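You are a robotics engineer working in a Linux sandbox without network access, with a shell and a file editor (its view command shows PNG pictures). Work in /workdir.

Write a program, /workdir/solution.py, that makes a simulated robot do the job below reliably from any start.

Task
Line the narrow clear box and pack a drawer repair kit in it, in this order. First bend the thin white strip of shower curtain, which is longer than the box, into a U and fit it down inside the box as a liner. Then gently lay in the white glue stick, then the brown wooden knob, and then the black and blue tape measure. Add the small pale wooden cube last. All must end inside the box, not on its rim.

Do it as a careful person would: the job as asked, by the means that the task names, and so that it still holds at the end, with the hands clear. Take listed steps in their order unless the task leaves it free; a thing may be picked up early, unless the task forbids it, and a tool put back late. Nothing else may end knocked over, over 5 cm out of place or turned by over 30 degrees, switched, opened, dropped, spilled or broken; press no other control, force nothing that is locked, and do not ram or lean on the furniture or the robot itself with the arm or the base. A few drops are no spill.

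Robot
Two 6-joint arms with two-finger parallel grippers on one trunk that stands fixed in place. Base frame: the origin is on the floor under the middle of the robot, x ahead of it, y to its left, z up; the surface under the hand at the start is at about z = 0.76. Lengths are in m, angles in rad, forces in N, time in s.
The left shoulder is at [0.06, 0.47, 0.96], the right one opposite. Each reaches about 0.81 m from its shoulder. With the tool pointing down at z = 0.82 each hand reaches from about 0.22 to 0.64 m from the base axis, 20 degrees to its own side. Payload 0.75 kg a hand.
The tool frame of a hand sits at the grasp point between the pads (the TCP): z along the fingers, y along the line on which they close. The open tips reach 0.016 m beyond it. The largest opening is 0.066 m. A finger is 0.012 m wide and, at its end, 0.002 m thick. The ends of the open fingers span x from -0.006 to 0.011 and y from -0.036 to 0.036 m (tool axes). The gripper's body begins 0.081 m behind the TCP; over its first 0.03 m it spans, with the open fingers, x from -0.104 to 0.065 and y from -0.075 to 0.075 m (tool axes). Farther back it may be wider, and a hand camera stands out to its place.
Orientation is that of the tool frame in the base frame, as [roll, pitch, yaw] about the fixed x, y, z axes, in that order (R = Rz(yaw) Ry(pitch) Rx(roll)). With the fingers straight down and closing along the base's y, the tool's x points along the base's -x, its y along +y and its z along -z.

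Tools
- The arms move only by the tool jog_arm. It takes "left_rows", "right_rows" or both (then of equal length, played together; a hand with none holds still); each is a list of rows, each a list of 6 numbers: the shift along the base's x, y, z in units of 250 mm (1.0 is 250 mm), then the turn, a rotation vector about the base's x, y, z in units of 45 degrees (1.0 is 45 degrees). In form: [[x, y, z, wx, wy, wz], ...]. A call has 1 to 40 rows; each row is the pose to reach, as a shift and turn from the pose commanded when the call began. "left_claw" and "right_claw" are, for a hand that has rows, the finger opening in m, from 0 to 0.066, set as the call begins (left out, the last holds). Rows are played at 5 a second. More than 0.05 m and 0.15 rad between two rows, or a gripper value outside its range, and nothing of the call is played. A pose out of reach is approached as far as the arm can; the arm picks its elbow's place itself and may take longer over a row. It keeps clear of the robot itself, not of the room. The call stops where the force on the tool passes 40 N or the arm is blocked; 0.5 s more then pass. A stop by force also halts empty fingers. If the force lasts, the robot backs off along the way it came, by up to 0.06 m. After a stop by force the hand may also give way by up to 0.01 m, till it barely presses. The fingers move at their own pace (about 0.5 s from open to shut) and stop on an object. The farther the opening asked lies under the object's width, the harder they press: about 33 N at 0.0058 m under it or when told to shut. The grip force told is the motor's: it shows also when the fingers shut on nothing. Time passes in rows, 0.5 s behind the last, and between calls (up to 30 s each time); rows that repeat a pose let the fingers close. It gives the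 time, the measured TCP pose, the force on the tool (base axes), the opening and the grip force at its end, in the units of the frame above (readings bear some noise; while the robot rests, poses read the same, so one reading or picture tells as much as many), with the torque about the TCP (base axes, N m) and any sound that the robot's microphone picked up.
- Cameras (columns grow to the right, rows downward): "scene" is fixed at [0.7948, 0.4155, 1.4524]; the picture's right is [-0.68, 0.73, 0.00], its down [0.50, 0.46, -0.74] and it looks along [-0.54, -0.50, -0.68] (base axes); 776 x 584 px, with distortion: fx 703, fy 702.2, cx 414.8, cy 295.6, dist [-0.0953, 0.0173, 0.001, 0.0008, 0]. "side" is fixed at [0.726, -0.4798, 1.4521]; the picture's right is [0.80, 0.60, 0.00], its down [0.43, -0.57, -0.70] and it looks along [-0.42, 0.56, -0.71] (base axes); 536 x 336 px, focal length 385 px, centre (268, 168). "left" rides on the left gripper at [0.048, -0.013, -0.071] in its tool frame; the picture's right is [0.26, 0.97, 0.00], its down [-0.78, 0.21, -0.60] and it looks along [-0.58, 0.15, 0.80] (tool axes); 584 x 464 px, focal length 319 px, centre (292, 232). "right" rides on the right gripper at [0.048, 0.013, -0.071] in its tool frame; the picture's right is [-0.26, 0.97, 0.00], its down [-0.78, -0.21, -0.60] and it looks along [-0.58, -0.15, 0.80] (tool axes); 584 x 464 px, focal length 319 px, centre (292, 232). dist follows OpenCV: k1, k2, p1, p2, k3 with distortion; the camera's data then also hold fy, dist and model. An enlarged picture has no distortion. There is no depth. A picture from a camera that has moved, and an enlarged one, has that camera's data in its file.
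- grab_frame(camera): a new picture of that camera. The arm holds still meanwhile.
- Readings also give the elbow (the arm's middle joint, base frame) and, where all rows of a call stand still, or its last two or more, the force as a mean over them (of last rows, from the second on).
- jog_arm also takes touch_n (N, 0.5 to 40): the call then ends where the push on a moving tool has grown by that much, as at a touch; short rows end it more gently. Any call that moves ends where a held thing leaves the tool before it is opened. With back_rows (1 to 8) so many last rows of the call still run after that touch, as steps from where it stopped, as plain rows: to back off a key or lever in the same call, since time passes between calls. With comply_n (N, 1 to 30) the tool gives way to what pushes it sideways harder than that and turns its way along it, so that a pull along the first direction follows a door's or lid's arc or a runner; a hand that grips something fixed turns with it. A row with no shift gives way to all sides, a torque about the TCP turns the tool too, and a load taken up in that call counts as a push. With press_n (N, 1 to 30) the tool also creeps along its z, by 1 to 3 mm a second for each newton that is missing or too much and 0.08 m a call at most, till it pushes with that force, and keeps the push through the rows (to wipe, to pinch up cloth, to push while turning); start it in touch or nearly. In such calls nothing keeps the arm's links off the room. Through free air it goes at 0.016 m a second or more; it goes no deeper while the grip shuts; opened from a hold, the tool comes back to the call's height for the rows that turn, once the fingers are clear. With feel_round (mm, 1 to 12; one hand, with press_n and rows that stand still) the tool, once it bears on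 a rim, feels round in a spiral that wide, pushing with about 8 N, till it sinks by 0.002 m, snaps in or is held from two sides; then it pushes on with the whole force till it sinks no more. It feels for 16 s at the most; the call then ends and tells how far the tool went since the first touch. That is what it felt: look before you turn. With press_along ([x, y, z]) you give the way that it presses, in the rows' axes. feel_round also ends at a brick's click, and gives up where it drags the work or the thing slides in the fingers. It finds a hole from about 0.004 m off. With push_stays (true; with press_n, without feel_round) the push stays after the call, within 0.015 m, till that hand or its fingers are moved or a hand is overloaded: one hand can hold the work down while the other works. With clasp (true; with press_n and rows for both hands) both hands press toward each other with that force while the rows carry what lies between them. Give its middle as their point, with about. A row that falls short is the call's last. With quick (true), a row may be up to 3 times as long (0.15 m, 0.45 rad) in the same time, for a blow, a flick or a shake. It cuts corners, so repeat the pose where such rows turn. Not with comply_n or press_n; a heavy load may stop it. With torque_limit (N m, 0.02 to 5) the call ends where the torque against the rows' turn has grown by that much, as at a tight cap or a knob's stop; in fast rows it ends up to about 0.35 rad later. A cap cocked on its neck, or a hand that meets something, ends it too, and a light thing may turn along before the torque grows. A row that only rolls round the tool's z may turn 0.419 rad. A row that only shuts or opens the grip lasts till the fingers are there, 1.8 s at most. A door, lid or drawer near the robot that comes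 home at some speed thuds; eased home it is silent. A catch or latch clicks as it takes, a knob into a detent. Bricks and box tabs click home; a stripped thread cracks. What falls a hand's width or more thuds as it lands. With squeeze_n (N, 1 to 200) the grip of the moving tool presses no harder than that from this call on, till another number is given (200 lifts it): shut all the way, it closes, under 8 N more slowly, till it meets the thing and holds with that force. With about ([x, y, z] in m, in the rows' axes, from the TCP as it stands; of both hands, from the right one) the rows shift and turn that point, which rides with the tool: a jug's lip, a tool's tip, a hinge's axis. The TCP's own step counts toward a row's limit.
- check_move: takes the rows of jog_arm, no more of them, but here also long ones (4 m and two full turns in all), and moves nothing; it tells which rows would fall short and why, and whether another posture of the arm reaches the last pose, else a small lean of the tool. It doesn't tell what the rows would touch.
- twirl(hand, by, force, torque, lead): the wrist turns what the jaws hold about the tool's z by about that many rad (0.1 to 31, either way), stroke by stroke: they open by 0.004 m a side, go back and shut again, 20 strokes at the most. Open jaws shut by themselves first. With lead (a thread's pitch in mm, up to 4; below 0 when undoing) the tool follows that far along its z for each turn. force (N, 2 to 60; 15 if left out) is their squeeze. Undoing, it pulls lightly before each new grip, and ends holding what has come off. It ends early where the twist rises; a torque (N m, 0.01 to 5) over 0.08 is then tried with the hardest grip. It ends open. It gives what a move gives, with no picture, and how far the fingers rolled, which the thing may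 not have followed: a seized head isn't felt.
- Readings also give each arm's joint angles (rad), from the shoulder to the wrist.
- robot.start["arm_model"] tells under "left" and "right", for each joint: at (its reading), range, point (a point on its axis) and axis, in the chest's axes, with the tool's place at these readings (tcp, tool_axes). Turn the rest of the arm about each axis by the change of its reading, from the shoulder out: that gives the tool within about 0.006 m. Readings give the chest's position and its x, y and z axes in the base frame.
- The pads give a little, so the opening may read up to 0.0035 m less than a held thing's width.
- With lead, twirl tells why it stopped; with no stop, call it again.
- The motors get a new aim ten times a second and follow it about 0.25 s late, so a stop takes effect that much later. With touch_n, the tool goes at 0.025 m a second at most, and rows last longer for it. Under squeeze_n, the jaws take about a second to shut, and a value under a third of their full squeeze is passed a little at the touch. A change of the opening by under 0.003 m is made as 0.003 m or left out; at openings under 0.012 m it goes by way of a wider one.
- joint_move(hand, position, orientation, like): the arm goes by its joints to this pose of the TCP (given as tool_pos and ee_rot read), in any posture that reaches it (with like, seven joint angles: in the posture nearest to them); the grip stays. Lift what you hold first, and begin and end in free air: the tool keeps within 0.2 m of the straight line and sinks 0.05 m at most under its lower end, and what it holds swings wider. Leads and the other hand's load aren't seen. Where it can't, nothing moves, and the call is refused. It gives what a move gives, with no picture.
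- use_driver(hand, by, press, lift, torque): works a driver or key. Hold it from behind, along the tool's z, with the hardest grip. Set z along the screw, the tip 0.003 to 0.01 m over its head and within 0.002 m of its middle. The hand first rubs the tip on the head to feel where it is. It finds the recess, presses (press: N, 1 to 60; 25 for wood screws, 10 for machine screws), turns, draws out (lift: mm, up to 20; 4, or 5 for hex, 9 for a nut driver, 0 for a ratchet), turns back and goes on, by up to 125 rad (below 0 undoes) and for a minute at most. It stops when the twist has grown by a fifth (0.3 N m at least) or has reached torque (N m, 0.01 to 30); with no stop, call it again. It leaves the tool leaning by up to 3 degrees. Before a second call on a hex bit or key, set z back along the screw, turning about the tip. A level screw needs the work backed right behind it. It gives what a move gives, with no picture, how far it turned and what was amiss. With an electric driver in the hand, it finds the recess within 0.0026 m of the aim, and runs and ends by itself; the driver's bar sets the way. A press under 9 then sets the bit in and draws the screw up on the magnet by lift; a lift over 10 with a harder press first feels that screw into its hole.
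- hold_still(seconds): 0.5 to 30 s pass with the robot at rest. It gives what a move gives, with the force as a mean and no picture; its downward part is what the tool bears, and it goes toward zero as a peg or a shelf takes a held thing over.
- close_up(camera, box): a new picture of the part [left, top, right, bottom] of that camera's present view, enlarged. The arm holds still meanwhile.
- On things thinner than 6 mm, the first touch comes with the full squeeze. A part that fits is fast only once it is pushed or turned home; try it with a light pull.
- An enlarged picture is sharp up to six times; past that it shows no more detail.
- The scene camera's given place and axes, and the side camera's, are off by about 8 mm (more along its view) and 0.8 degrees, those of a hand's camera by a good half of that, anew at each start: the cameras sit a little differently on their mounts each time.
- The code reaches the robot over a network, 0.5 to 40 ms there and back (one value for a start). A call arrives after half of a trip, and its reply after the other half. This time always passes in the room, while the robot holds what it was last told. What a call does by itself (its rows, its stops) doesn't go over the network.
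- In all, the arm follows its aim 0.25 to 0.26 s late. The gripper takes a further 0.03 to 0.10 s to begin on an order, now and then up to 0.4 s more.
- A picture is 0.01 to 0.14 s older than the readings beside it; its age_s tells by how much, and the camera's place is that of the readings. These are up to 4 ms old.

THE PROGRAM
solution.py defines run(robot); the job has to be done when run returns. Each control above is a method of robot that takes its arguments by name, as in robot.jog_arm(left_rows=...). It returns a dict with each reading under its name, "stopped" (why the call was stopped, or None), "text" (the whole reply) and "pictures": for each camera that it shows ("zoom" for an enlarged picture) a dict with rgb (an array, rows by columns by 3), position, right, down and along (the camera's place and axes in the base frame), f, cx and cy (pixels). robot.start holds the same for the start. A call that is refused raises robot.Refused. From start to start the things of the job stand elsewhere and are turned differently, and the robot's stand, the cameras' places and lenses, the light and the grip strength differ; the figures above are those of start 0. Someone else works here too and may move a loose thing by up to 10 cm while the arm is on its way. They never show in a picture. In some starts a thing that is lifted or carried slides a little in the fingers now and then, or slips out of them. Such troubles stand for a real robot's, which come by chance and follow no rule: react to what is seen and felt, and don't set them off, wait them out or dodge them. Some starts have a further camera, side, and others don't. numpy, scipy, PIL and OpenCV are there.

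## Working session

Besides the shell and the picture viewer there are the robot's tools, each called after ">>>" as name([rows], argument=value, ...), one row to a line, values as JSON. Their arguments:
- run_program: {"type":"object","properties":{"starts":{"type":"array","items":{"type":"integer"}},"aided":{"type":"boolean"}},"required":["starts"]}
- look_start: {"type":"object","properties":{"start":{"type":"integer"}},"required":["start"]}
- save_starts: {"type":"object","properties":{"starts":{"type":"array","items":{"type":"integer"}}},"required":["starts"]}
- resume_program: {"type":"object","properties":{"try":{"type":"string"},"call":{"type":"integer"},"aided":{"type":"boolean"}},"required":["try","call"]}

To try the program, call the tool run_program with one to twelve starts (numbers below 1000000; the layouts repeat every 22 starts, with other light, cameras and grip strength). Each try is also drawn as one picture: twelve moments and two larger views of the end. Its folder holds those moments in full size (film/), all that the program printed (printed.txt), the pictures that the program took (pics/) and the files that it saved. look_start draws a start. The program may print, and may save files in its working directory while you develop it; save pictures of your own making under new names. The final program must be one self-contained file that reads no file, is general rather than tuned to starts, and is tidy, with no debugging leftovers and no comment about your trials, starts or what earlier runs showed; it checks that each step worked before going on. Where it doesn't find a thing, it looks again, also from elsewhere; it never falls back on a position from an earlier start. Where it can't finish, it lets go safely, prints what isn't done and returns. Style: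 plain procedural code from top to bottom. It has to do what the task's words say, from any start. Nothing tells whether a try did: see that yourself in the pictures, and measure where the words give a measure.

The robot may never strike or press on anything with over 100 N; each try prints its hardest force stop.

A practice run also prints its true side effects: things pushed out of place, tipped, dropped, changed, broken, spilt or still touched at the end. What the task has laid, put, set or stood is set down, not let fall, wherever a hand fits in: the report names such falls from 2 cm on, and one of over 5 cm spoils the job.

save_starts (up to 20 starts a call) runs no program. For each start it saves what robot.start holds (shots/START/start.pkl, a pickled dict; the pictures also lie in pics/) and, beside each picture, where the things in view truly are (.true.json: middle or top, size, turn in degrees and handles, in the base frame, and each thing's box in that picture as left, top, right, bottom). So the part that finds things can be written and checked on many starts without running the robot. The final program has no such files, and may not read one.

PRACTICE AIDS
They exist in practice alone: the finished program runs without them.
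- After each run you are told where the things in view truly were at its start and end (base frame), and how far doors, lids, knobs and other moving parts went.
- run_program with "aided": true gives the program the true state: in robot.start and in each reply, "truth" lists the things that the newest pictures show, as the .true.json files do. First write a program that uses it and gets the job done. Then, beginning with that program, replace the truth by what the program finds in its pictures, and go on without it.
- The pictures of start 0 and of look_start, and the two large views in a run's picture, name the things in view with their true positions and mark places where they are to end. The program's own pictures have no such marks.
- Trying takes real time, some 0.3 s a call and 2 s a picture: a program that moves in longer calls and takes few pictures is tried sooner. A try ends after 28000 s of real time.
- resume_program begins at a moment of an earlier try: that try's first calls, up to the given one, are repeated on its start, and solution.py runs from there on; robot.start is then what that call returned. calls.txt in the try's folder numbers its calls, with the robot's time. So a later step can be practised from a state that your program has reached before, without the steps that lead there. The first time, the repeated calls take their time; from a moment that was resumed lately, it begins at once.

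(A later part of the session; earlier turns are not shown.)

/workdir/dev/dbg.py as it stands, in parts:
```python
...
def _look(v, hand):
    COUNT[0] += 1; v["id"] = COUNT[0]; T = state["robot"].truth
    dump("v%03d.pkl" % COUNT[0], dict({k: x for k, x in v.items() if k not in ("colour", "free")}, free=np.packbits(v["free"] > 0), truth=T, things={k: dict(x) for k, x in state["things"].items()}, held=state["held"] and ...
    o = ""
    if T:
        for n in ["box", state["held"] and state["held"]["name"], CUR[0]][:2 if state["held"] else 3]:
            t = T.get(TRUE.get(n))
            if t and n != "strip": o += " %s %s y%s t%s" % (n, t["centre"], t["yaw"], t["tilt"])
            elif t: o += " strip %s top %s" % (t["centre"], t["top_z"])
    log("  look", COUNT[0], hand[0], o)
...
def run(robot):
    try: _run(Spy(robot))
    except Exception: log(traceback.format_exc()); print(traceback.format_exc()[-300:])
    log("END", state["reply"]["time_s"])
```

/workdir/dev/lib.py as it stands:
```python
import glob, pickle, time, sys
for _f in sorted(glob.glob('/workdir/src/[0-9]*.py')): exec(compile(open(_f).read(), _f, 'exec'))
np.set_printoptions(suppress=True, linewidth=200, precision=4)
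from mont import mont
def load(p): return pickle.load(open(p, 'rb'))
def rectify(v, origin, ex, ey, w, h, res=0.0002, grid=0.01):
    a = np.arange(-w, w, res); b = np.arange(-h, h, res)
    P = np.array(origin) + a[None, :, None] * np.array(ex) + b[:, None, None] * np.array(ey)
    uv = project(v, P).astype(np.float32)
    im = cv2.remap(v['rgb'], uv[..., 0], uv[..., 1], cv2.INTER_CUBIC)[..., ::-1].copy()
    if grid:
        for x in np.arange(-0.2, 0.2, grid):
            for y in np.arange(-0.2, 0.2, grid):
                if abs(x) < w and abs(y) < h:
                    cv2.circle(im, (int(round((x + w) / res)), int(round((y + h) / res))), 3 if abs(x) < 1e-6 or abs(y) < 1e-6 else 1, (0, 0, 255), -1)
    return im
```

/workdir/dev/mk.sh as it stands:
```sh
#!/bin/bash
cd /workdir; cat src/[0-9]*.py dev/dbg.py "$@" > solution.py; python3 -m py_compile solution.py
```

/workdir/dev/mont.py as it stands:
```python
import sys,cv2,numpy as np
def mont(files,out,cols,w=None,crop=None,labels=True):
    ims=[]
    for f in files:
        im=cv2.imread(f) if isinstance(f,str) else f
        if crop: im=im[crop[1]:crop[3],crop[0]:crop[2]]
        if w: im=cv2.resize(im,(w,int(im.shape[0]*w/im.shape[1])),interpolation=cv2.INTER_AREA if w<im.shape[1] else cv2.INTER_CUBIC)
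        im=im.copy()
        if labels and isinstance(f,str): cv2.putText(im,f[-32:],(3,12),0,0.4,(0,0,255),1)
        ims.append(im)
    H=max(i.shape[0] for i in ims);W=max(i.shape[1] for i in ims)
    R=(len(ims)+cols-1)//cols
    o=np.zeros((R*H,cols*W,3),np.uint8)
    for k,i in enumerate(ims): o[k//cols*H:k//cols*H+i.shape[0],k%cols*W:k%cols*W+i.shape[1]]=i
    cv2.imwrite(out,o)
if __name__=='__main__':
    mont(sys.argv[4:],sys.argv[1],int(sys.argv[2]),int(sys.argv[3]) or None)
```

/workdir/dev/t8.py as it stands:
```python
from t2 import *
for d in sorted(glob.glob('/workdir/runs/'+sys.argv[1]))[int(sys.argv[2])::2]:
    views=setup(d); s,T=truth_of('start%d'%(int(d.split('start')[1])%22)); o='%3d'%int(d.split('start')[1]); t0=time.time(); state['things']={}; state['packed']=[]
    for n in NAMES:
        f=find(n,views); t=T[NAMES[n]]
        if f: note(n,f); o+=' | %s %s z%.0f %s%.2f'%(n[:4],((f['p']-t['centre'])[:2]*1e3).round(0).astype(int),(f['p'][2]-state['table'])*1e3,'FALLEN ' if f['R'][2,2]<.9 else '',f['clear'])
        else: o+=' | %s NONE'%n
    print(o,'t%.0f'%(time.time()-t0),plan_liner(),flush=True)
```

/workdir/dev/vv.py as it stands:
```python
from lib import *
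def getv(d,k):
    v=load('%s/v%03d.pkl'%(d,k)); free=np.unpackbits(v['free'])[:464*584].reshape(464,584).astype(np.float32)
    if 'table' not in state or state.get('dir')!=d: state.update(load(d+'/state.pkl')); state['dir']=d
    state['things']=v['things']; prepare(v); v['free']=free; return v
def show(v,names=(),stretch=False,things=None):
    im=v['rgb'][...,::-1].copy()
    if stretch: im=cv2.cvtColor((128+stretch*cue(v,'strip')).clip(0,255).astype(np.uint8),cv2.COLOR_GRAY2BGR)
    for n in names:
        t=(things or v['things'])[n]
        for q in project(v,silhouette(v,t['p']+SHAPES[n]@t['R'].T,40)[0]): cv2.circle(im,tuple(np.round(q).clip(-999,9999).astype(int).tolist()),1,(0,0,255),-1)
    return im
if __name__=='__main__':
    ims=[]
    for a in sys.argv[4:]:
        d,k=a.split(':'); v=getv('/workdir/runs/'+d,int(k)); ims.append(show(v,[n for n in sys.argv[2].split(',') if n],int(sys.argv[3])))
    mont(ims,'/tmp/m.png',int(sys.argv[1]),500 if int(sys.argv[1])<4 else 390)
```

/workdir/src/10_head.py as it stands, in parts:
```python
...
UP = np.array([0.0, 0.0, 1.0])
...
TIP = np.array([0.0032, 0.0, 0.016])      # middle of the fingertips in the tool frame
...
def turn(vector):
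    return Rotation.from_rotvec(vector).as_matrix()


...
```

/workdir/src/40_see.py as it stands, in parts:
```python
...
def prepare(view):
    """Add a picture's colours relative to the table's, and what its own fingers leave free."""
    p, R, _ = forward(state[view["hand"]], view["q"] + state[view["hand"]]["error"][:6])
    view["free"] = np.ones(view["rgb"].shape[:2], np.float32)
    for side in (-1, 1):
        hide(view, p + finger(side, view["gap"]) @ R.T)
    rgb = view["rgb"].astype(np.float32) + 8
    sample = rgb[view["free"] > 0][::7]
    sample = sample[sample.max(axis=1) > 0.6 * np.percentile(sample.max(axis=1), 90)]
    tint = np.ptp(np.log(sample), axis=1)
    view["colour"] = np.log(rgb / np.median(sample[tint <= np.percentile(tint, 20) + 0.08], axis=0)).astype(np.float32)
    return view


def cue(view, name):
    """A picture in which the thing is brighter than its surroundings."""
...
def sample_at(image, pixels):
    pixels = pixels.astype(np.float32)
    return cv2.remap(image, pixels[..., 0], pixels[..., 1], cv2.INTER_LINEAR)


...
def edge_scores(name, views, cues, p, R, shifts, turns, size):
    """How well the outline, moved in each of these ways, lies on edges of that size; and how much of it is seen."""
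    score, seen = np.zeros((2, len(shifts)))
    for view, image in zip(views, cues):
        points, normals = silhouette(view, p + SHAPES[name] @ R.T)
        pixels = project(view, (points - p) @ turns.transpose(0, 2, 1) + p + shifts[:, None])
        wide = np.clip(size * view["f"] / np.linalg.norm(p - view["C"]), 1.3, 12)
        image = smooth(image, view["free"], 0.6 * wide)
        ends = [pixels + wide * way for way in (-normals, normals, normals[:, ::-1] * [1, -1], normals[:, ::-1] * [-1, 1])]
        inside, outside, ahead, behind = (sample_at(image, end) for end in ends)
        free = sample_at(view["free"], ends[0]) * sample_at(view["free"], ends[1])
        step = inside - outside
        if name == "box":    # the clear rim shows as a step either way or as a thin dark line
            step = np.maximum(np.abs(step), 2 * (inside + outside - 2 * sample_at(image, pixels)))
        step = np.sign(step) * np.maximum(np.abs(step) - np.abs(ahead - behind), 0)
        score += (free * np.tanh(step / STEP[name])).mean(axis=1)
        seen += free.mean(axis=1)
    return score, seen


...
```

View /tmp/m.png

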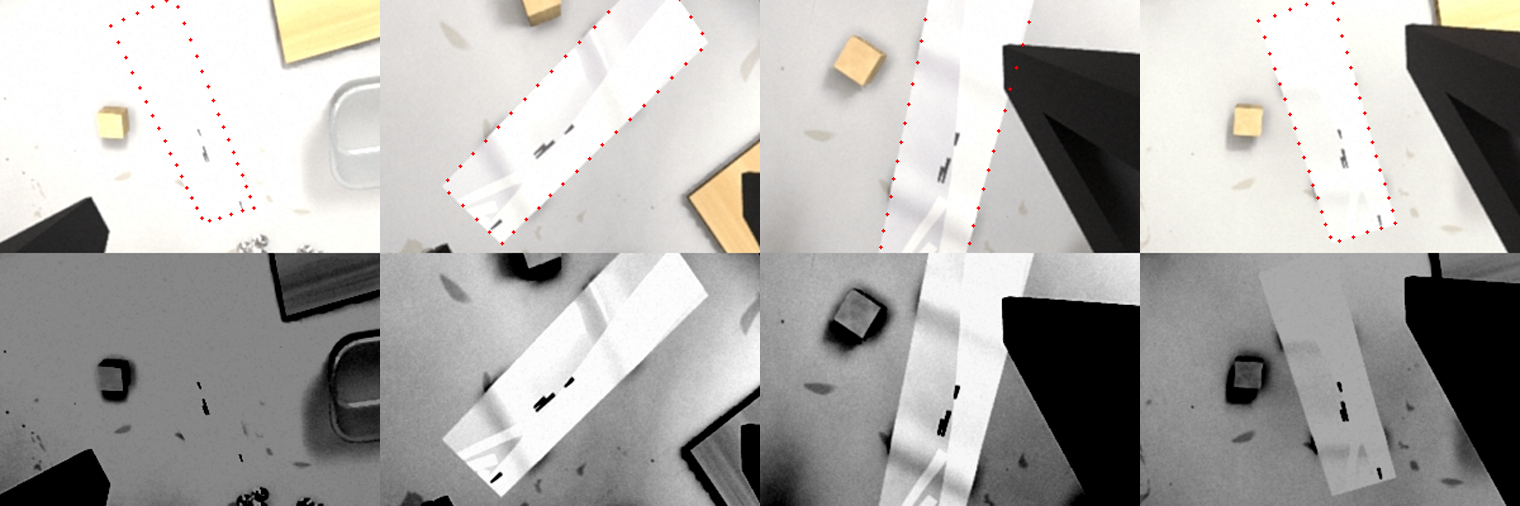

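```bash
cd /workdir && python3 - <<'EOF'
s=open('src/40_see.py').read()
s=s.replace('''    return view


def cue''','''    view["glare"] = cv2.GaussianBlur((view["rgb"].min(axis=2) > 247).astype(np.float32), (0, 0), 1)
    return view


def cue''')
s=s.replace('''        step = inside - outside
''','''        step = inside - outside
        if name == "strip":  # white on a table that is white with glare can't show
            free = free * (1 - sample_at(view["glare"], ends[1]))
''')
s=s.replace('"""Add a picture\'s colours relative to the table\'s, and what its own fingers leave free."""','"""Add a picture\'s colours relative to the table\'s, its glare, and what its own fingers leave free."""')
open('src/40_see.py','w').write(s)
s=open('dev/dbg.py').read()
s=s.replace('not in ("colour", "free")','not in ("colour", "free", "glare")').replace("print(traceback.format_exc()[-300:])","print(traceback.format_exc()[-100:])")
open('dev/dbg.py','w').write(s)
EOF
cd dev; export OMP_NUM_THREADS=1; (python3 t8.py '023*' 0 > /tmp/a0 & python3 t8.py '023*' 1 > /tmp/a1; wait); cat /tmp/a0 /tmp/a1 | sort -n | cut -d'|' -f1,3; ./mk.sh
```

```text
  1 | stri [-1 -5] z0 0.72 
  2 | stri [-5  2] z0 0.80 
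  4 | stri [ 0 -3] z0 0.83 
  8 | stri [-4 -6] z0 0.80 
 12 | stri [-1  0] z0 0.76 
 16 | stri [2 2] z0 0.87 
```

>>> run_program(starts=[1,2,4,8,12,16], aided=true)

```text
start 1: the program ran to its end; ended at 332 s after 283 calls; force stops 0; side effects: none; picture: runs/024_start1/film.png
truly, at the start (base frame, m): shower curtain scrap middle [0.37, -0.2, 0.761], its own corners [[0.264, -0.178, 0.76], [0.268, -0.238, 0.76], [0.476, -0.222, 0.76], [0.472, -0.162, 0.76]], 100% lying open; ring box top [0.4, 0.0, 0.764], turned -90.0 degrees; glue stick middle [0.28, 0.0, 0.774], turned 0.0 degrees; old wooden knob middle [0.28, 0.208, 0.773], turned 29.0 degrees; tape measure middle [0.42, 0.253, 0.793], turned -13.0 degrees; wooden block middle [0.287, -0.392, 0.772], turned 116.0 degrees; ring box middle [0.4, 0.0, 0.79], turned -90.0 degrees; trial board middle [0.28, 0.0, 0.764], turned -90.0 degrees; clear gem middle [0.528, 0.063, 0.767], turned -137.0 degrees; clear gem middle [0.536, 0.088, 0.767], turned 154.0 degrees; gem cluster middle [0.524, -0.178, 0.763], turned -15.0 degrees; clear gem middle [0.549, 0.047, 0.767], turned -8.0 degrees; white dish middle [0.555, 0.075, 0.773], turned -90.0 degrees; gem cluster middle [0.552, -0.116, 0.763], turned -70.0 degrees; clear gem middle [0.557, 0.071, 0.767], turned -133.0 degrees; black gem middle [0.532, 0.205, 0.767], turned 67.0 degrees
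truly, at the end (base frame, m): shower curtain scrap middle [0.4, 0.002, 0.774], its own corners [[0.369, -0.056, 0.779], [0.411, -0.069, 0.764], [0.432, 0.06, 0.814], [0.377, 0.068, 0.814]], 69% lying open; ring box top [0.4, 0.0, 0.764], turned -91.0 degrees; glue stick middle [0.38, 0.001, 0.77], turned 179.0 degrees; old wooden knob middle [0.402, -0.039, 0.778], turned 86.0 degrees; tape measure middle [0.402, 0.022, 0.798], turned -91.0 degrees; wooden block middle [0.402, -0.04, 0.803], turned 89.0 degrees; ring box middle [0.4, 0.0, 0.79], turned -91.0 degrees; orange gem middle [0.53, 0.242, 0.767], turned 91.0 degrees; black gem middle [0.532, 0.205, 0.767], turned 67.0 degrees; gem cluster middle [0.537, -0.337, 0.763], turned 40.0 degrees; gem cluster middle [0.524, -0.178, 0.763], turned -15.0 degrees; black gem middle [0.552, 0.231, 0.767], turned -136.0 degrees; blue dish middle [0.555, 0.225, 0.773], turned -90.0 degrees; blue gem middle [0.563, 0.252, 0.767], turned -90.0 degrees; orange gem middle [0.559, 0.209, 0.767], turned -83.0 degrees; green dish middle [0.555, 0.375, 0.773], turned -90.0 degrees

start 2: the program ran to its end; ended at 320 s after 281 calls; force stops 0; side effects: none; picture: runs/024_start2/film.png
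truly, at the start (base frame, m): shower curtain scrap middle [0.37, -0.2, 0.761], its own corners [[0.264, -0.178, 0.76], [0.268, -0.238, 0.76], [0.476, -0.222, 0.76], [0.472, -0.162, 0.76]], 100% lying open; ring box top [0.407, 0.002, 0.764], turned -97.0 degrees; glue stick middle [0.28, 0.0, 0.774], turned 0.0 degrees; old wooden knob middle [0.307, 0.18, 0.773], turned 177.0 degrees; tape measure middle [0.407, 0.311, 0.793], turned 20.0 degrees; wooden block middle [0.342, -0.266, 0.772], turned 161.0 degrees; ring box middle [0.407, 0.002, 0.79], turned -97.0 degrees; trial board middle [0.28, 0.0, 0.764], turned -90.0 degrees; gem cluster middle [0.524, -0.178, 0.763], turned -15.0 degrees; gem cluster middle [0.552, -0.116, 0.763], turned -70.0 degrees; clear gem middle [0.528, 0.063, 0.767], turned -137.0 degrees; clear gem middle [0.536, 0.088, 0.767], turned 155.0 degrees; black gem middle [0.532, 0.205, 0.767], turned 67.0 degrees; white dish middle [0.555, 0.075, 0.773], turned -90.0 degrees; clear gem middle [0.549, 0.047, 0.767], turned -8.0 degrees; clear gem middle [0.557, 0.071, 0.767], turned -133.0 degrees
truly, at the end (base frame, m): shower curtain scrap middle [0.406, 0.001, 0.775], its own corners [[0.379, -0.066, 0.806], [0.41, -0.069, 0.771], [0.446, 0.056, 0.805], [0.393, 0.072, 0.807]], 70% lying open; ring box top [0.407, 0.002, 0.764], turned -97.0 degrees; glue stick middle [0.429, 0.004, 0.77], turned -6.0 degrees; old wooden knob middle [0.397, -0.031, 0.778], turned -142.0 degrees; tape measure middle [0.41, 0.023, 0.798], turned -96.0 degrees; wooden block middle [0.397, -0.033, 0.803], turned -156.0 degrees; ring box middle [0.407, 0.002, 0.79], turned -97.0 degrees; orange gem middle [0.53, 0.242, 0.767], turned 91.0 degrees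; black gem middle [0.532, 0.205, 0.767], turned 67.0 degrees; gem cluster middle [0.524, -0.178, 0.763], turned -15.0 degrees; black gem middle [0.552, 0.231, 0.767], turned -136.0 degrees; gem cluster middle [0.537, -0.337, 0.763], turned 40.0 degrees; blue dish middle [0.555, 0.225, 0.773], turned -90.0 degrees; blue gem middle [0.563, 0.252, 0.767], turned -90.0 degrees; orange gem middle [0.559, 0.209, 0.767], turned -83.0 degrees; green dish middle [0.555, 0.375, 0.773], turned -90.0 degrees

start 4: the program ran to its end; ended at 375 s after 310 calls; force stops 0; side effects: none; picture: runs/024_start4/film.png
truly, at the start (base frame, m): shower curtain scrap middle [0.42, -0.25, 0.761], its own corners [[0.313, -0.228, 0.76], [0.318, -0.288, 0.76], [0.526, -0.272, 0.76], [0.522, -0.212, 0.76]], 100% lying open; ring box top [0.45, -0.05, 0.764], turned -90.0 degrees; glue stick middle [0.33, -0.05, 0.774], turned 0.0 degrees; old wooden knob middle [0.356, 0.239, 0.773], turned 145.0 degrees; tape measure middle [0.447, 0.085, 0.793], turned 90.0 degrees; wooden block middle [0.446, -0.483, 0.772], turned -96.0 degrees; ring box middle [0.45, -0.05, 0.79], turned -90.0 degrees; gem cluster middle [0.574, -0.228, 0.763], turned -15.0 degrees; trial board middle [0.33, -0.05, 0.764], turned -90.0 degrees; gem cluster middle [0.602, -0.166, 0.763], turned -70.0 degrees; gem cluster middle [0.587, -0.387, 0.763], turned 40.0 degrees; gem cluster middle [0.612, -0.446, 0.763], turned -82.0 degrees; clear gem middle [0.578, 0.013, 0.767], turned -137.0 degrees; clear gem middle [0.599, -0.003, 0.767], turned -8.0 degrees; clear gem middle [0.607, 0.021, 0.767], turned -133.0 degrees; clear gem middle [0.586, 0.038, 0.767], turned 154.0 degrees
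truly, at the end (base frame, m): shower curtain scrap middle [0.447, -0.059, 0.775], its own corners [[0.431, -0.123, 0.813], [0.465, -0.119, 0.777], [0.472, 0.005, 0.793], [0.424, 0.017, 0.794]], 69% lying open; ring box top [0.448, -0.049, 0.764], turned -88.0 degrees; glue stick middle [0.468, -0.052, 0.77], turned 2.0 degrees; old wooden knob middle [0.446, -0.088, 0.778], turned 165.0 degrees; tape measure middle [0.444, -0.03, 0.798], turned 93.0 degrees; wooden block middle [0.444, -0.091, 0.803], turned 2.0 degrees; ring box middle [0.448, -0.049, 0.79], turned -88.0 degrees; orange gem middle [0.58, 0.192, 0.767], turned 91.0 degrees; gem cluster middle [0.574, -0.228, 0.763], turned -15.0 degrees; gem cluster middle [0.587, -0.387, 0.763], turned 40.0 degrees; black gem middle [0.582, 0.155, 0.767], turned 67.0 degrees; black gem middle [0.602, 0.181, 0.767], turned -136.0 degrees; blue dish middle [0.605, 0.175, 0.773], turned -90.0 degrees; blue gem middle [0.613, 0.202, 0.767], turned -90.0 degrees; green dish middle [0.605, 0.325, 0.773], turned -90.0 degrees; orange gem middle [0.609, 0.159, 0.767], turned -83.0 degrees

start 8: the program ran to its end; ended at 187 s after 153 calls; force stops 0; side effects: none; picture: runs/024_start8/film.png
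truly, at the start (base frame, m): shower curtain scrap middle [0.37, -0.2, 0.761], its own corners [[0.264, -0.178, 0.76], [0.268, -0.238, 0.76], [0.476, -0.222, 0.76], [0.472, -0.162, 0.76]], 100% lying open; ring box top [0.408, -0.045, 0.764], turned 100.0 degrees; glue stick middle [0.28, 0.0, 0.774], turned 0.0 degrees; old wooden knob middle [0.315, 0.176, 0.773], turned 58.0 degrees; tape measure middle [0.443, 0.179, 0.793], turned -78.0 degrees; wooden block middle [0.354, -0.292, 0.772], turned 98.0 degrees; ring box middle [0.408, -0.045, 0.79], turned 100.0 degrees; trial board middle [0.28, 0.0, 0.764], turned -90.0 degrees; clear gem middle [0.528, 0.063, 0.767], turned -137.0 degrees; clear gem middle [0.536, 0.088, 0.767], turned 155.0 degrees; white dish middle [0.555, 0.075, 0.773], turned -90.0 degrees; clear gem middle [0.549, 0.047, 0.767], turned -8.0 degrees; clear gem middle [0.557, 0.071, 0.767], turned -133.0 degrees; black gem middle [0.532, 0.205, 0.767], turned 67.0 degrees; clear gem middle [0.564, 0.093, 0.767], turned -67.0 degrees; orange gem middle [0.53, 0.242, 0.767], turned 91.0 degrees
truly, at the end (base frame, m): shower curtain scrap middle [0.409, -0.052, 0.776], its own corners [[0.405, -0.118, 0.786], [0.442, -0.103, 0.781], [0.423, 0.021, 0.798], [0.37, 0.011, 0.797]], 66% lying open; ring box top [0.408, -0.045, 0.764], turned 100.0 degrees; glue stick middle [0.39, -0.046, 0.77], turned -171.0 degrees; old wooden knob middle [0.315, 0.176, 0.773], turned 58.0 degrees; tape measure middle [0.443, 0.179, 0.793], turned -78.0 degrees; wooden block middle [0.354, -0.292, 0.772], turned 98.0 degrees; ring box middle [0.408, -0.045, 0.79], turned 100.0 degrees; trial board middle [0.28, 0.0, 0.764], turned -90.0 degrees; clear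 gem middle [0.528, 0.063, 0.767], turned -137.0 degrees; gem cluster middle [0.552, -0.116, 0.763], turned -70.0 degrees; clear gem middle [0.549, 0.047, 0.767], turned -8.0 degrees; gem cluster middle [0.524, -0.178, 0.763], turned -15.0 degrees; clear gem middle [0.536, 0.088, 0.767], turned 155.0 degrees; clear gem middle [0.557, 0.071, 0.767], turned -133.0 degrees; white dish middle [0.555, 0.075, 0.773], turned -90.0 degrees; clear gem middle [0.564, 0.093, 0.767], turned -67.0 degrees
e is out of the %s arm's reach" % hand)
<run_path>.Trouble: a place is out of the right arm's reach

start 12: the program ran to its end; ended at 263 s after 201 calls; force stops 0; side effects: curtain scrap is still touched; picture: runs/024_start12/film.png
truly, at the start (base frame, m): shower curtain scrap middle [0.42, -0.15, 0.761], its own corners [[0.314, -0.128, 0.76], [0.318, -0.188, 0.76], [0.526, -0.172, 0.76], [0.522, -0.112, 0.76]], 100% lying open; ring box top [0.463, 0.02, 0.764], turned 100.0 degrees; glue stick middle [0.33, 0.05, 0.774], turned 0.0 degrees; old wooden knob middle [0.331, 0.224, 0.773], turned -45.0 degrees; tape measure middle [0.412, 0.243, 0.793], turned 69.0 degrees; wooden block middle [0.45, -0.229, 0.772], turned 47.0 degrees; ring box middle [0.463, 0.02, 0.79], turned 100.0 degrees; trial board middle [0.33, 0.05, 0.764], turned -90.0 degrees; gem cluster middle [0.574, -0.128, 0.763], turned -15.0 degrees; gem cluster middle [0.602, -0.066, 0.763], turned -70.0 degrees; gem cluster middle [0.587, -0.287, 0.763], turned 40.0 degrees; clear gem middle [0.578, 0.113, 0.767], turned -137.0 degrees; clear gem middle [0.586, 0.138, 0.767], turned 155.0 degrees; black gem middle [0.582, 0.255, 0.767], turned 67.0 degrees; orange gem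 middle [0.58, 0.292, 0.767], turned 91.0 degrees; white dish middle [0.605, 0.125, 0.773], turned -90.0 degrees
truly, at the end (base frame, m): shower curtain scrap middle [0.364, -0.054, 0.965], its own corners [[0.338, -0.074, 1.027], [0.375, -0.07, 1.009], [0.4, -0.044, 0.87], [0.342, -0.056, 0.865]], 13% lying open; ring box top [0.463, 0.02, 0.764], turned 100.0 degrees; glue stick middle [0.33, 0.05, 0.774], turned 0.0 degrees; old wooden knob middle [0.331, 0.224, 0.773], turned -45.0 degrees; tape measure middle [0.412, 0.243, 0.793], turned 69.0 degrees; wooden block middle [0.45, -0.229, 0.772], turned 47.0 degrees; ring box middle [0.463, 0.02, 0.79], turned 100.0 degrees; orange gem middle [0.58, 0.292, 0.767], turned 91.0 degrees; black gem middle [0.582, 0.255, 0.767], turned 67.0 degrees; trial board middle [0.33, 0.05, 0.764], turned -90.0 degrees; black gem middle [0.602, 0.281, 0.767], turned -136.0 degrees; blue dish middle [0.605, 0.275, 0.773], turned -90.0 degrees; orange gem middle [0.609, 0.259, 0.767], turned -83.0 degrees; blue gem middle [0.613, 0.302, 0.767], turned -90.0 degrees; black gem middle [0.629, 0.273, 0.767], turned 165.0 degrees; clear gem middle [0.586, 0.138, 0.767], turned 155.0 degrees
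truly, parts that move: glue gun switch slides from 0 (shut) to 10 (open) mm: 0 at the start, 0 to 0 on the way, 0 at the end
rouble("the box does not stay in its place")
<run_path>.Trouble: the box does not stay in its place

start 16: the program ran to its end; ended at 361 s after 294 calls; force stops 0; side effects: none; picture: runs/024_start16/film.png
truly, at the start (base frame, m): shower curtain scrap middle [0.42, -0.15, 0.761], its own corners [[0.314, -0.128, 0.76], [0.318, -0.188, 0.76], [0.526, -0.172, 0.76], [0.522, -0.112, 0.76]], 100% lying open; ring box top [0.464, 0.084, 0.764], turned 84.0 degrees; glue stick middle [0.33, 0.05, 0.774], turned 0.0 degrees; old wooden knob middle [0.356, 0.228, 0.773], turned 144.0 degrees; tape measure middle [0.467, 0.341, 0.793], turned 160.0 degrees; wooden block middle [0.325, -0.266, 0.772], turned 86.0 degrees; ring box middle [0.464, 0.084, 0.79], turned 84.0 degrees; trial board middle [0.33, 0.05, 0.764], turned -90.0 degrees; gem cluster middle [0.574, -0.128, 0.763], turned -15.0 degrees; gem cluster middle [0.602, -0.066, 0.763], turned -70.0 degrees; gem cluster middle [0.587, -0.287, 0.763], turned 40.0 degrees; clear gem middle [0.578, 0.113, 0.767], turned -137.0 degrees; clear gem middle [0.599, 0.097, 0.767], turned -8.0 degrees; clear gem middle [0.586, 0.138, 0.767], turned 155.0 degrees; clear gem middle [0.607, 0.121, 0.767], turned -133.0 degrees; white dish middle [0.605, 0.125, 0.773], turned -90.0 degrees
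truly, at the end (base frame, m): shower curtain scrap middle [0.487, 0.077, 0.786], its own corners [[0.424, 0.061, 0.774], [0.427, 0.035, 0.765], [0.534, 0.08, 0.768], [0.523, 0.137, 0.781]], 53% lying open; ring box top [0.459, 0.073, 0.764], turned 86.0 degrees; glue stick middle [0.48, 0.072, 0.77], turned -8.0 degrees; old wooden knob middle [0.451, 0.032, 0.778], turned 164.0 degrees; tape measure middle [0.457, 0.097, 0.798], turned 87.0 degrees; wooden block middle [0.325, -0.266, 0.772], turned 86.0 degrees; ring box middle [0.459, 0.073, 0.79], turned 86.0 degrees; gem cluster middle [0.587, -0.287, 0.763], turned 40.0 degrees; orange gem middle [0.58, 0.292, 0.767], turned 91.0 degrees; black gem middle [0.582, 0.255, 0.767], turned 67.0 degrees; gem cluster middle [0.612, -0.345, 0.763], turned -82.0 degrees; trial board middle [0.33, 0.05, 0.764], turned -90.0 degrees; green dish middle [0.605, 0.425, 0.773], turned -90.0 degrees; black gem middle [0.602, 0.281, 0.767], turned -136.0 degrees; gem cluster middle [0.574, -0.128, 0.763], turned -15.0 degrees; blue dish middle [0.605, 0.275, 0.773], turned -90.0 degrees
raise Trouble("the %s could not be packed" % name)
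<run_path>.Trouble: the cube could not be packed
```

```bash
cd /workdir && for s in 1 2 4 8 12 16; do echo == $s; grep -E "STOP|TROUBLE|SLID|SEARCH|PLAN_LINER ->|DRAPE ->|TAKE \(|SOUND" runs/024_start$s/log.txt | cut -c1-150 | sed 's/; the commanded.*//' | tr '\n' ';' | cut -c1-1100; echo; done; tail -25 runs/024_start8/log.txt | grep -E "File|move" | cut -c1-110; python3 dev/mont.py /tmp/m.png 3 500 $(for s in 1 2 4 8 16; do c=$(grep -n -A6 "^INSPECT" runs/024_start$s/log.txt | grep -m1 "look" | awk '{print $3}'); python3 -c "
import pickle,cv2
v=pickle.load(open('runs/024_start$s/v%03d.pkl'%$c,'rb')); cv2.imwrite('/tmp/l$s.png',v['rgb'][...,::-1])"; echo /tmp/l$s.png; done) runs/024_start16/film/05*
```

```text
== 1
PLAN_LINER -> ('right', 1, 1, 0.35);DRAPE -> True;TAKE ('stick', 'right', 'lean 0.30', 'cost 10.7 room 0.0120 0.0017', (-1, 1)) #111;TAKE ('knob', 'left', 'lean 0.30', 'cost 1.3 room 0.0120 0.0078', (-1, 1)) #148;TROUBLE the knob is not where it was;SEARCH knob #158;TAKE ('knob', 'left', 'lean 0.30', 'cost 1.3 room 0.0120 0.0078', (-1, 1)) #168;TAKE ('tape', 'left', 'lean 0.15', 'cost 9.6 room 0.0120 0.0019', (-1, 1)) #207;TAKE ('cube', 'right', 'lean 0.15', 'cost 0.4 room 0.0112 0.0067', (-1, 1)) #246;

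== 2
PLAN_LINER -> ('right', 1, 1, 0.35);DRAPE -> True;TAKE ('stick', 'left', 'lean 0.00', 'cost 9.2 room 0.0120 0.0022', (-1, -1)) #113;TAKE ('knob', 'left', 'lean 0.15', 'cost 2.5 room 0.0120 0.0069', (-1, -1)) #159;TAKE ('tape', 'left', 'lean 0.00', 'cost 9.4 room 0.0120 0.0022', (-1, -1)) #200;TAKE ('cube', 'right', 'lean 0.30', 'cost 1.7 room 0.0107 0.0057', (-1, -1)) #242;

== 4
PLAN_LINER -> ('right', 1, 1, 0.35);DRAPE -> True;TAKE ('stick', 'right', 'lean 0.00', 'cost 9.1 room 0.0120 0.0022', (-1, -1)) #109;TROUBLE the stick is not where it was;SEARCH stick #117;TAKE ('stick', 'right', 'lean 0.00', 'cost 9.1 room 0.0120 0.0022', (-1, -1)) #130;TAKE ('knob', 'left', 'lean 0.45', 'cost 12.0 room 0.0120 0.0035', (-1, -1)) #169;TROUBLE the knob is not where it was;SEARCH knob #173;TAKE ('knob', 'left', 'lean 0.45', 'cost 12.0 room 0.0120 0.0035', (-1, -1)) #186;TROUBLE the knob is not where it was;SEARCH knob #190;TAKE ('knob', 'left', 'lean 0.45', 'cost 12.0 room 0.0120 0.0035', (-1, -1)) #203;TAKE ('tape', 'left', 'lean 0.45', 'cost 17.3 room 0.0120 0.0003', (-1, -1)) #240;TAKE ('cube', 'right', 'lean 0.15', 'cost 0.4 room 0.0112 0.0068', (-1, -1)) #275;

== 8
PLAN_LINER -> ('right', 1, 1, 0.35);DRAPE -> True;TAKE ('stick', 'right', 'lean 0.15', 'cost 9.9 room 0.0120 0.0020', (-1, 1)) #111;TROUBLE a place is out of the right arm's reach;

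== 12
PLAN_LINER -> ('right', 1, 1, 0.2);SEARCH strip #86;PLAN_LINER -> ('right', 1, 1, 0.35);SEARCH strip #107;PLAN_LINER -> ('right', 1, 1, 0.35);DRAPE -> False;SEARCH box #140;DRAPE -> False;SEARCH box #162;DRAPE -> False;SEARCH box #185;

== 16
PLAN_LINER -> ('right', 1, 1, 0.35);DRAPE -> True;TAKE ('stick', 'left', 'lean 0.00', 'cost 9.1 room 0.0120 0.0022', (-1, -1)) #110;TAKE ('knob', 'left', 'lean 0.15', 'cost 1.2 room 0.0120 0.0069', (-1, -1)) #145;TAKE ('tape', 'left', 'lean 0.00', 'cost 8.7 room 0.0120 0.0022', (-1, -1)) #185;TAKE ('cube', 'right', 'lean 0.45', 'cost 6.6 room 0.0104 0.0038', (-1, -1)) #226;TROUBLE the cube is not where it was;SEARCH cube #230;TAKE ('cube', 'right', 'lean 0.45', 'cost 6.6 room 0.0104 0.0038', (-1, -1)) #243;TROUBLE the cube is not where it was;SEARCH cube #247;TAKE ('cube', 'right', 'lean 0.45', 'cost 6.6 room 0.0104 0.0038', (-1, -1)) #260;TROUBLE the cube is not where it was;SEARCH cube #264;TAKE ('cube', 'right', 'lean 0.45', 'cost 6.6 room 0.0104 0.0038', (-1, -1)) #277;TROUBLE the cube is not where it was;SEARCH cube #281;

  File "solution.py", line 1132, in run
  File "solution.py", line 1197, in f
  File "solution.py", line 1109, in pack
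  File "solution.py", line 772, in rise
  File "solution.py", line 760, in go
    stopped = move(hand, p, R, **options)
  File "solution.py", line 1161, in f
  File "solution.py", line 171, in move
  File "solution.py", line 161, in line
```

View /tmp/m.png

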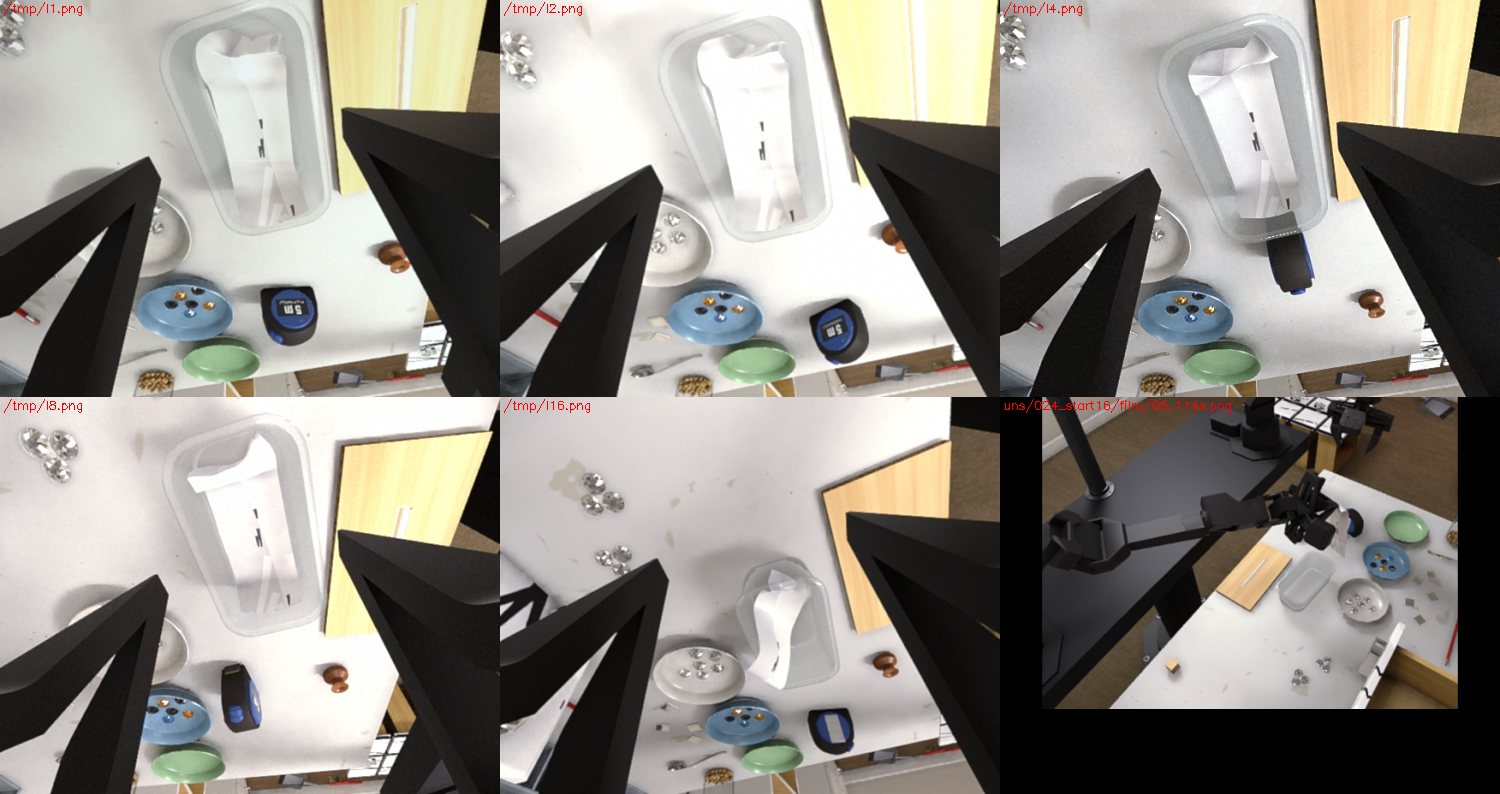

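```bash
cd /workdir && cat > dev/t9.py <<'EOF'
from lib import *
for d in sorted(glob.glob('/workdir/runs/'+sys.argv[1])):
    print(d[-11:])
    for f in sorted(glob.glob(d+'/v*.pkl')):
        v=load(f); T=v['truth']
        if v['cur']=='strip' and (v['held'] or 'strip' not in v['things']) and 'ring box' in T and 'shower curtain scrap' in T and (v['held'] or v['hand']=='left'):
            b=T['ring box']; B=turn(np.radians(b['yaw']%180)*UP); c=(np.array(T['shower curtain scrap']['own_corners'])-[*b['centre'][:2],0.76])@B*1e3
            p,R,g=v['tools']['right']; ob=v['things']['box']; tip=(p+R@TIP-ob['p'])@ob['R']*1e3*([1,1,1] if ob['R'][1,0]>0 else [-1,-1,1])
            if not v['held'] or abs(tip[1])<30: print('  ',f[-7:-4],'tip',tip.round(0).astype(int),'held end',c[:2].round(0).astype(int).tolist(),'free',c[2:].round(0).astype(int).tolist(),'top',T['shower curtain scrap']['top_z'])
EOF
cd dev; python3 t9.py '024*'; cd ..; grep -B3 "TROUBLE\|SEARCH strip\|DRAPE -> False" runs/024_start{1,4,12,16}/log.txt | grep -E "fit " | cut -c6-130 | head -12; grep -B4 "TROUBLE" runs/024_start8/log.txt | cut -c1-130
```

```text
/024_start1
   003 tip [ 91   0 261] held end [[91, 30, 252], [84, -5, 230]] free [[102, -28, 85], [104, 32, 85]] top 1.025
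   004 tip [-11   1  91] held end [[-16, 32, 84], [-25, -1, 63]] free [[71, -29, 0], [76, 31, 0]] top 0.859
   005 tip [-40   1  70] held end [[-46, 31, 65], [-58, -4, 43]] free [[103, -35, 15], [104, 25, 15]] top 0.839
   007 tip [-44  -1 150] held end [[-60, 30, 44], [-71, -7, 18]] free [[63, -30, 64], [67, 26, 59]] top 0.824
024_start12
   014 tip [ 91  -1 264] held end [[82, 24, 256], [80, -13, 239]] free [[103, -43, 99], [101, 18, 94]] top 1.03
   020 tip [ 89   0 262] held end [[83, 24, 254], [81, -13, 237]] free [[101, -42, 97], [99, 17, 93]] top 1.029
   026 tip [ 89   0 261] held end [[82, 24, 254], [80, -12, 236]] free [[101, -41, 96], [99, 19, 92]] top 1.028
024_start16
   003 tip [ 89   1 260] held end [[88, 18, 236], [75, -17, 235]] free [[83, -43, 95], [108, 11, 90]] top 1.022
   004 tip [-11   1  92] held end [[-28, 22, 73], [-40, -14, 89]] free [[36, -47, 0], [84, -10, 1]] top 0.868
   005 tip [-40   0  70] held end [[-61, 18, 51], [-71, -17, 72]] free [[42, -60, 0], [86, -21, 13]] top 0.847
   007 tip [-189   -2  176] held end [[-43, 34, 15], [-64, -1, 6]] free [[41, -80, 16], [90, -46, 26]] top 0.826
/024_start2
   003 tip [ 90  -2 263] held end [[86, 29, 254], [72, -3, 239]] free [[96, -33, 89], [100, 27, 88]] top 1.026
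   004 tip [-11   1  91] held end [[-19, 30, 83], [-31, -2, 66]] free [[71, -29, 0], [83, 31, 0]] top 0.858
   005 tip [-40   0  71] held end [[-47, 29, 67], [-62, -4, 49]] free [[106, -37, 25], [105, 23, 23]] top 0.842
   007 tip [-44   1 148] held end [[-58, 32, 46], [-70, -1, 15]] free [[62, -32, 62], [69, 25, 57]] top 0.822
/024_start4
   003 tip [ 90   1 262] held end [[80, 23, 242], [85, -19, 234]] free [[94, -46, 96], [104, 12, 89]] top 1.022
   004 tip [-11   2  91] held end [[-25, 24, 72], [-23, -18, 67]] free [[84, -51, 0], [91, 9, 0]] top 0.853
   005 tip [-41  -2  69] held end [[-56, 19, 52], [-56, -21, 47]] free [[100, -40, 21], [99, 20, 21]] top 0.832
   007 tip [-45   0 150] held end [[-73, 19, 54], [-68, -20, 26]] free [[61, -29, 45], [64, 26, 44]] top 0.815
/024_start8
   003 tip [ 90   1 263] held end [[84, 16, 239], [90, -22, 240]] free [[88, -55, 103], [104, 1, 92]] top 1.026
   004 tip [-12   3  90] held end [[-19, 15, 64], [-23, -19, 70]] free [[71, -45, 0], [86, 13, 0]] top 0.856
   005 tip [-41   0  69] held end [[-48, 11, 45], [-48, -23, 50]] free [[107, -40, 25], [107, 20, 25]] top 0.836
   007 tip [-43   1 150] held end [[-71, 17, 29], [-59, -28, 25]] free [[61, -29, 45], [66, 26, 46]] top 0.811
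024_start1/log.txt-  fit knob [15] [0.2841 0.2046 0.76  ] y133.6 moved [0. 0. 0.] clear 0.00 seen 1.00
024_start4/log.txt-  fit stick [9] [ 0.3439 -0.0446  0.766 ] y-89.6 moved [13.7  7.6  0. ] clear 0.15 seen 0.94
024_start4/log.txt-  fit knob [20] [0.3587 0.2367 0.757 ] y135.0 moved [0. 0. 0.] clear 0.00 seen 0.00
024_start4/log.txt-  fit knob [25] [0.3603 0.2359 0.757 ] y144.6 moved [ 2.3 -1.   0. ] clear 0.75 seen 0.25
024_start12/log.txt-  fit strip [7] [ 0.4074 -0.1534  0.7616] y8.2 moved [5.4 0.  0. ] clear 0.48 seen 0.41
024_start12/log.txt-  fit box [14] [0.4706 0.0249 0.7616] y106.0 moved [10.3  4.6  0. ] clear 0.54 seen 1.00
024_start12/log.txt-  fit box [20] [0.4714 0.0216 0.7616] y107.0 moved [11.5 -0.1  0. ] clear 0.55 seen 1.00
024_start12/log.txt-  fit box [26] [0.4715 0.0115 0.7616] y106.2 moved [ 11.6 -10.3   0. ] clear 0.56 seen 1.00
024_start16/log.txt-  fit cube [26] [ 0.326  -0.2651  0.7606] y175.6 moved [-0.7  0.   0. ] clear 0.74 seen 0.22
024_start16/log.txt-  fit cube [31] [ 0.3258 -0.2646  0.7606] y174.7 moved [-0.9  0.9  0. ] clear 0.74 seen 0.22
024_start16/log.txt-  fit cube [36] [ 0.3262 -0.2651  0.7606] y175.0 moved [-0.5  0.5  0. ] clear 0.73 seen 0.22
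024_start16/log.txt-  fit cube [41] [ 0.3261 -0.2648  0.7606] y174.5 moved [-0.5  0.9  0. ] clear 0.74 seen 0.22
  move r [ 0.386 -0.053  0.011] err [ 0.1 -0.9 -0.6] 0.2 F [3. 3. 5.] gap 0.0097 #151 
  grip r 0.0167 gap 0.0164 #152
  move r [ 0.407 -0.05   0.077] err [ 0.8  1.  -0.9] 0.3 F [-20. -19.  -1.] gap 0.0168 #153 
INSPECT  #153
TROUBLE a place is out of the right arm's reach
```

```bash
cd /workdir/dev && python3 vv.py 3 box 0 024_start12:14 024_start16:3 024_start8:3 024_start12:7 024_start4:9 024_start1:15
```

```text
(no output)
```

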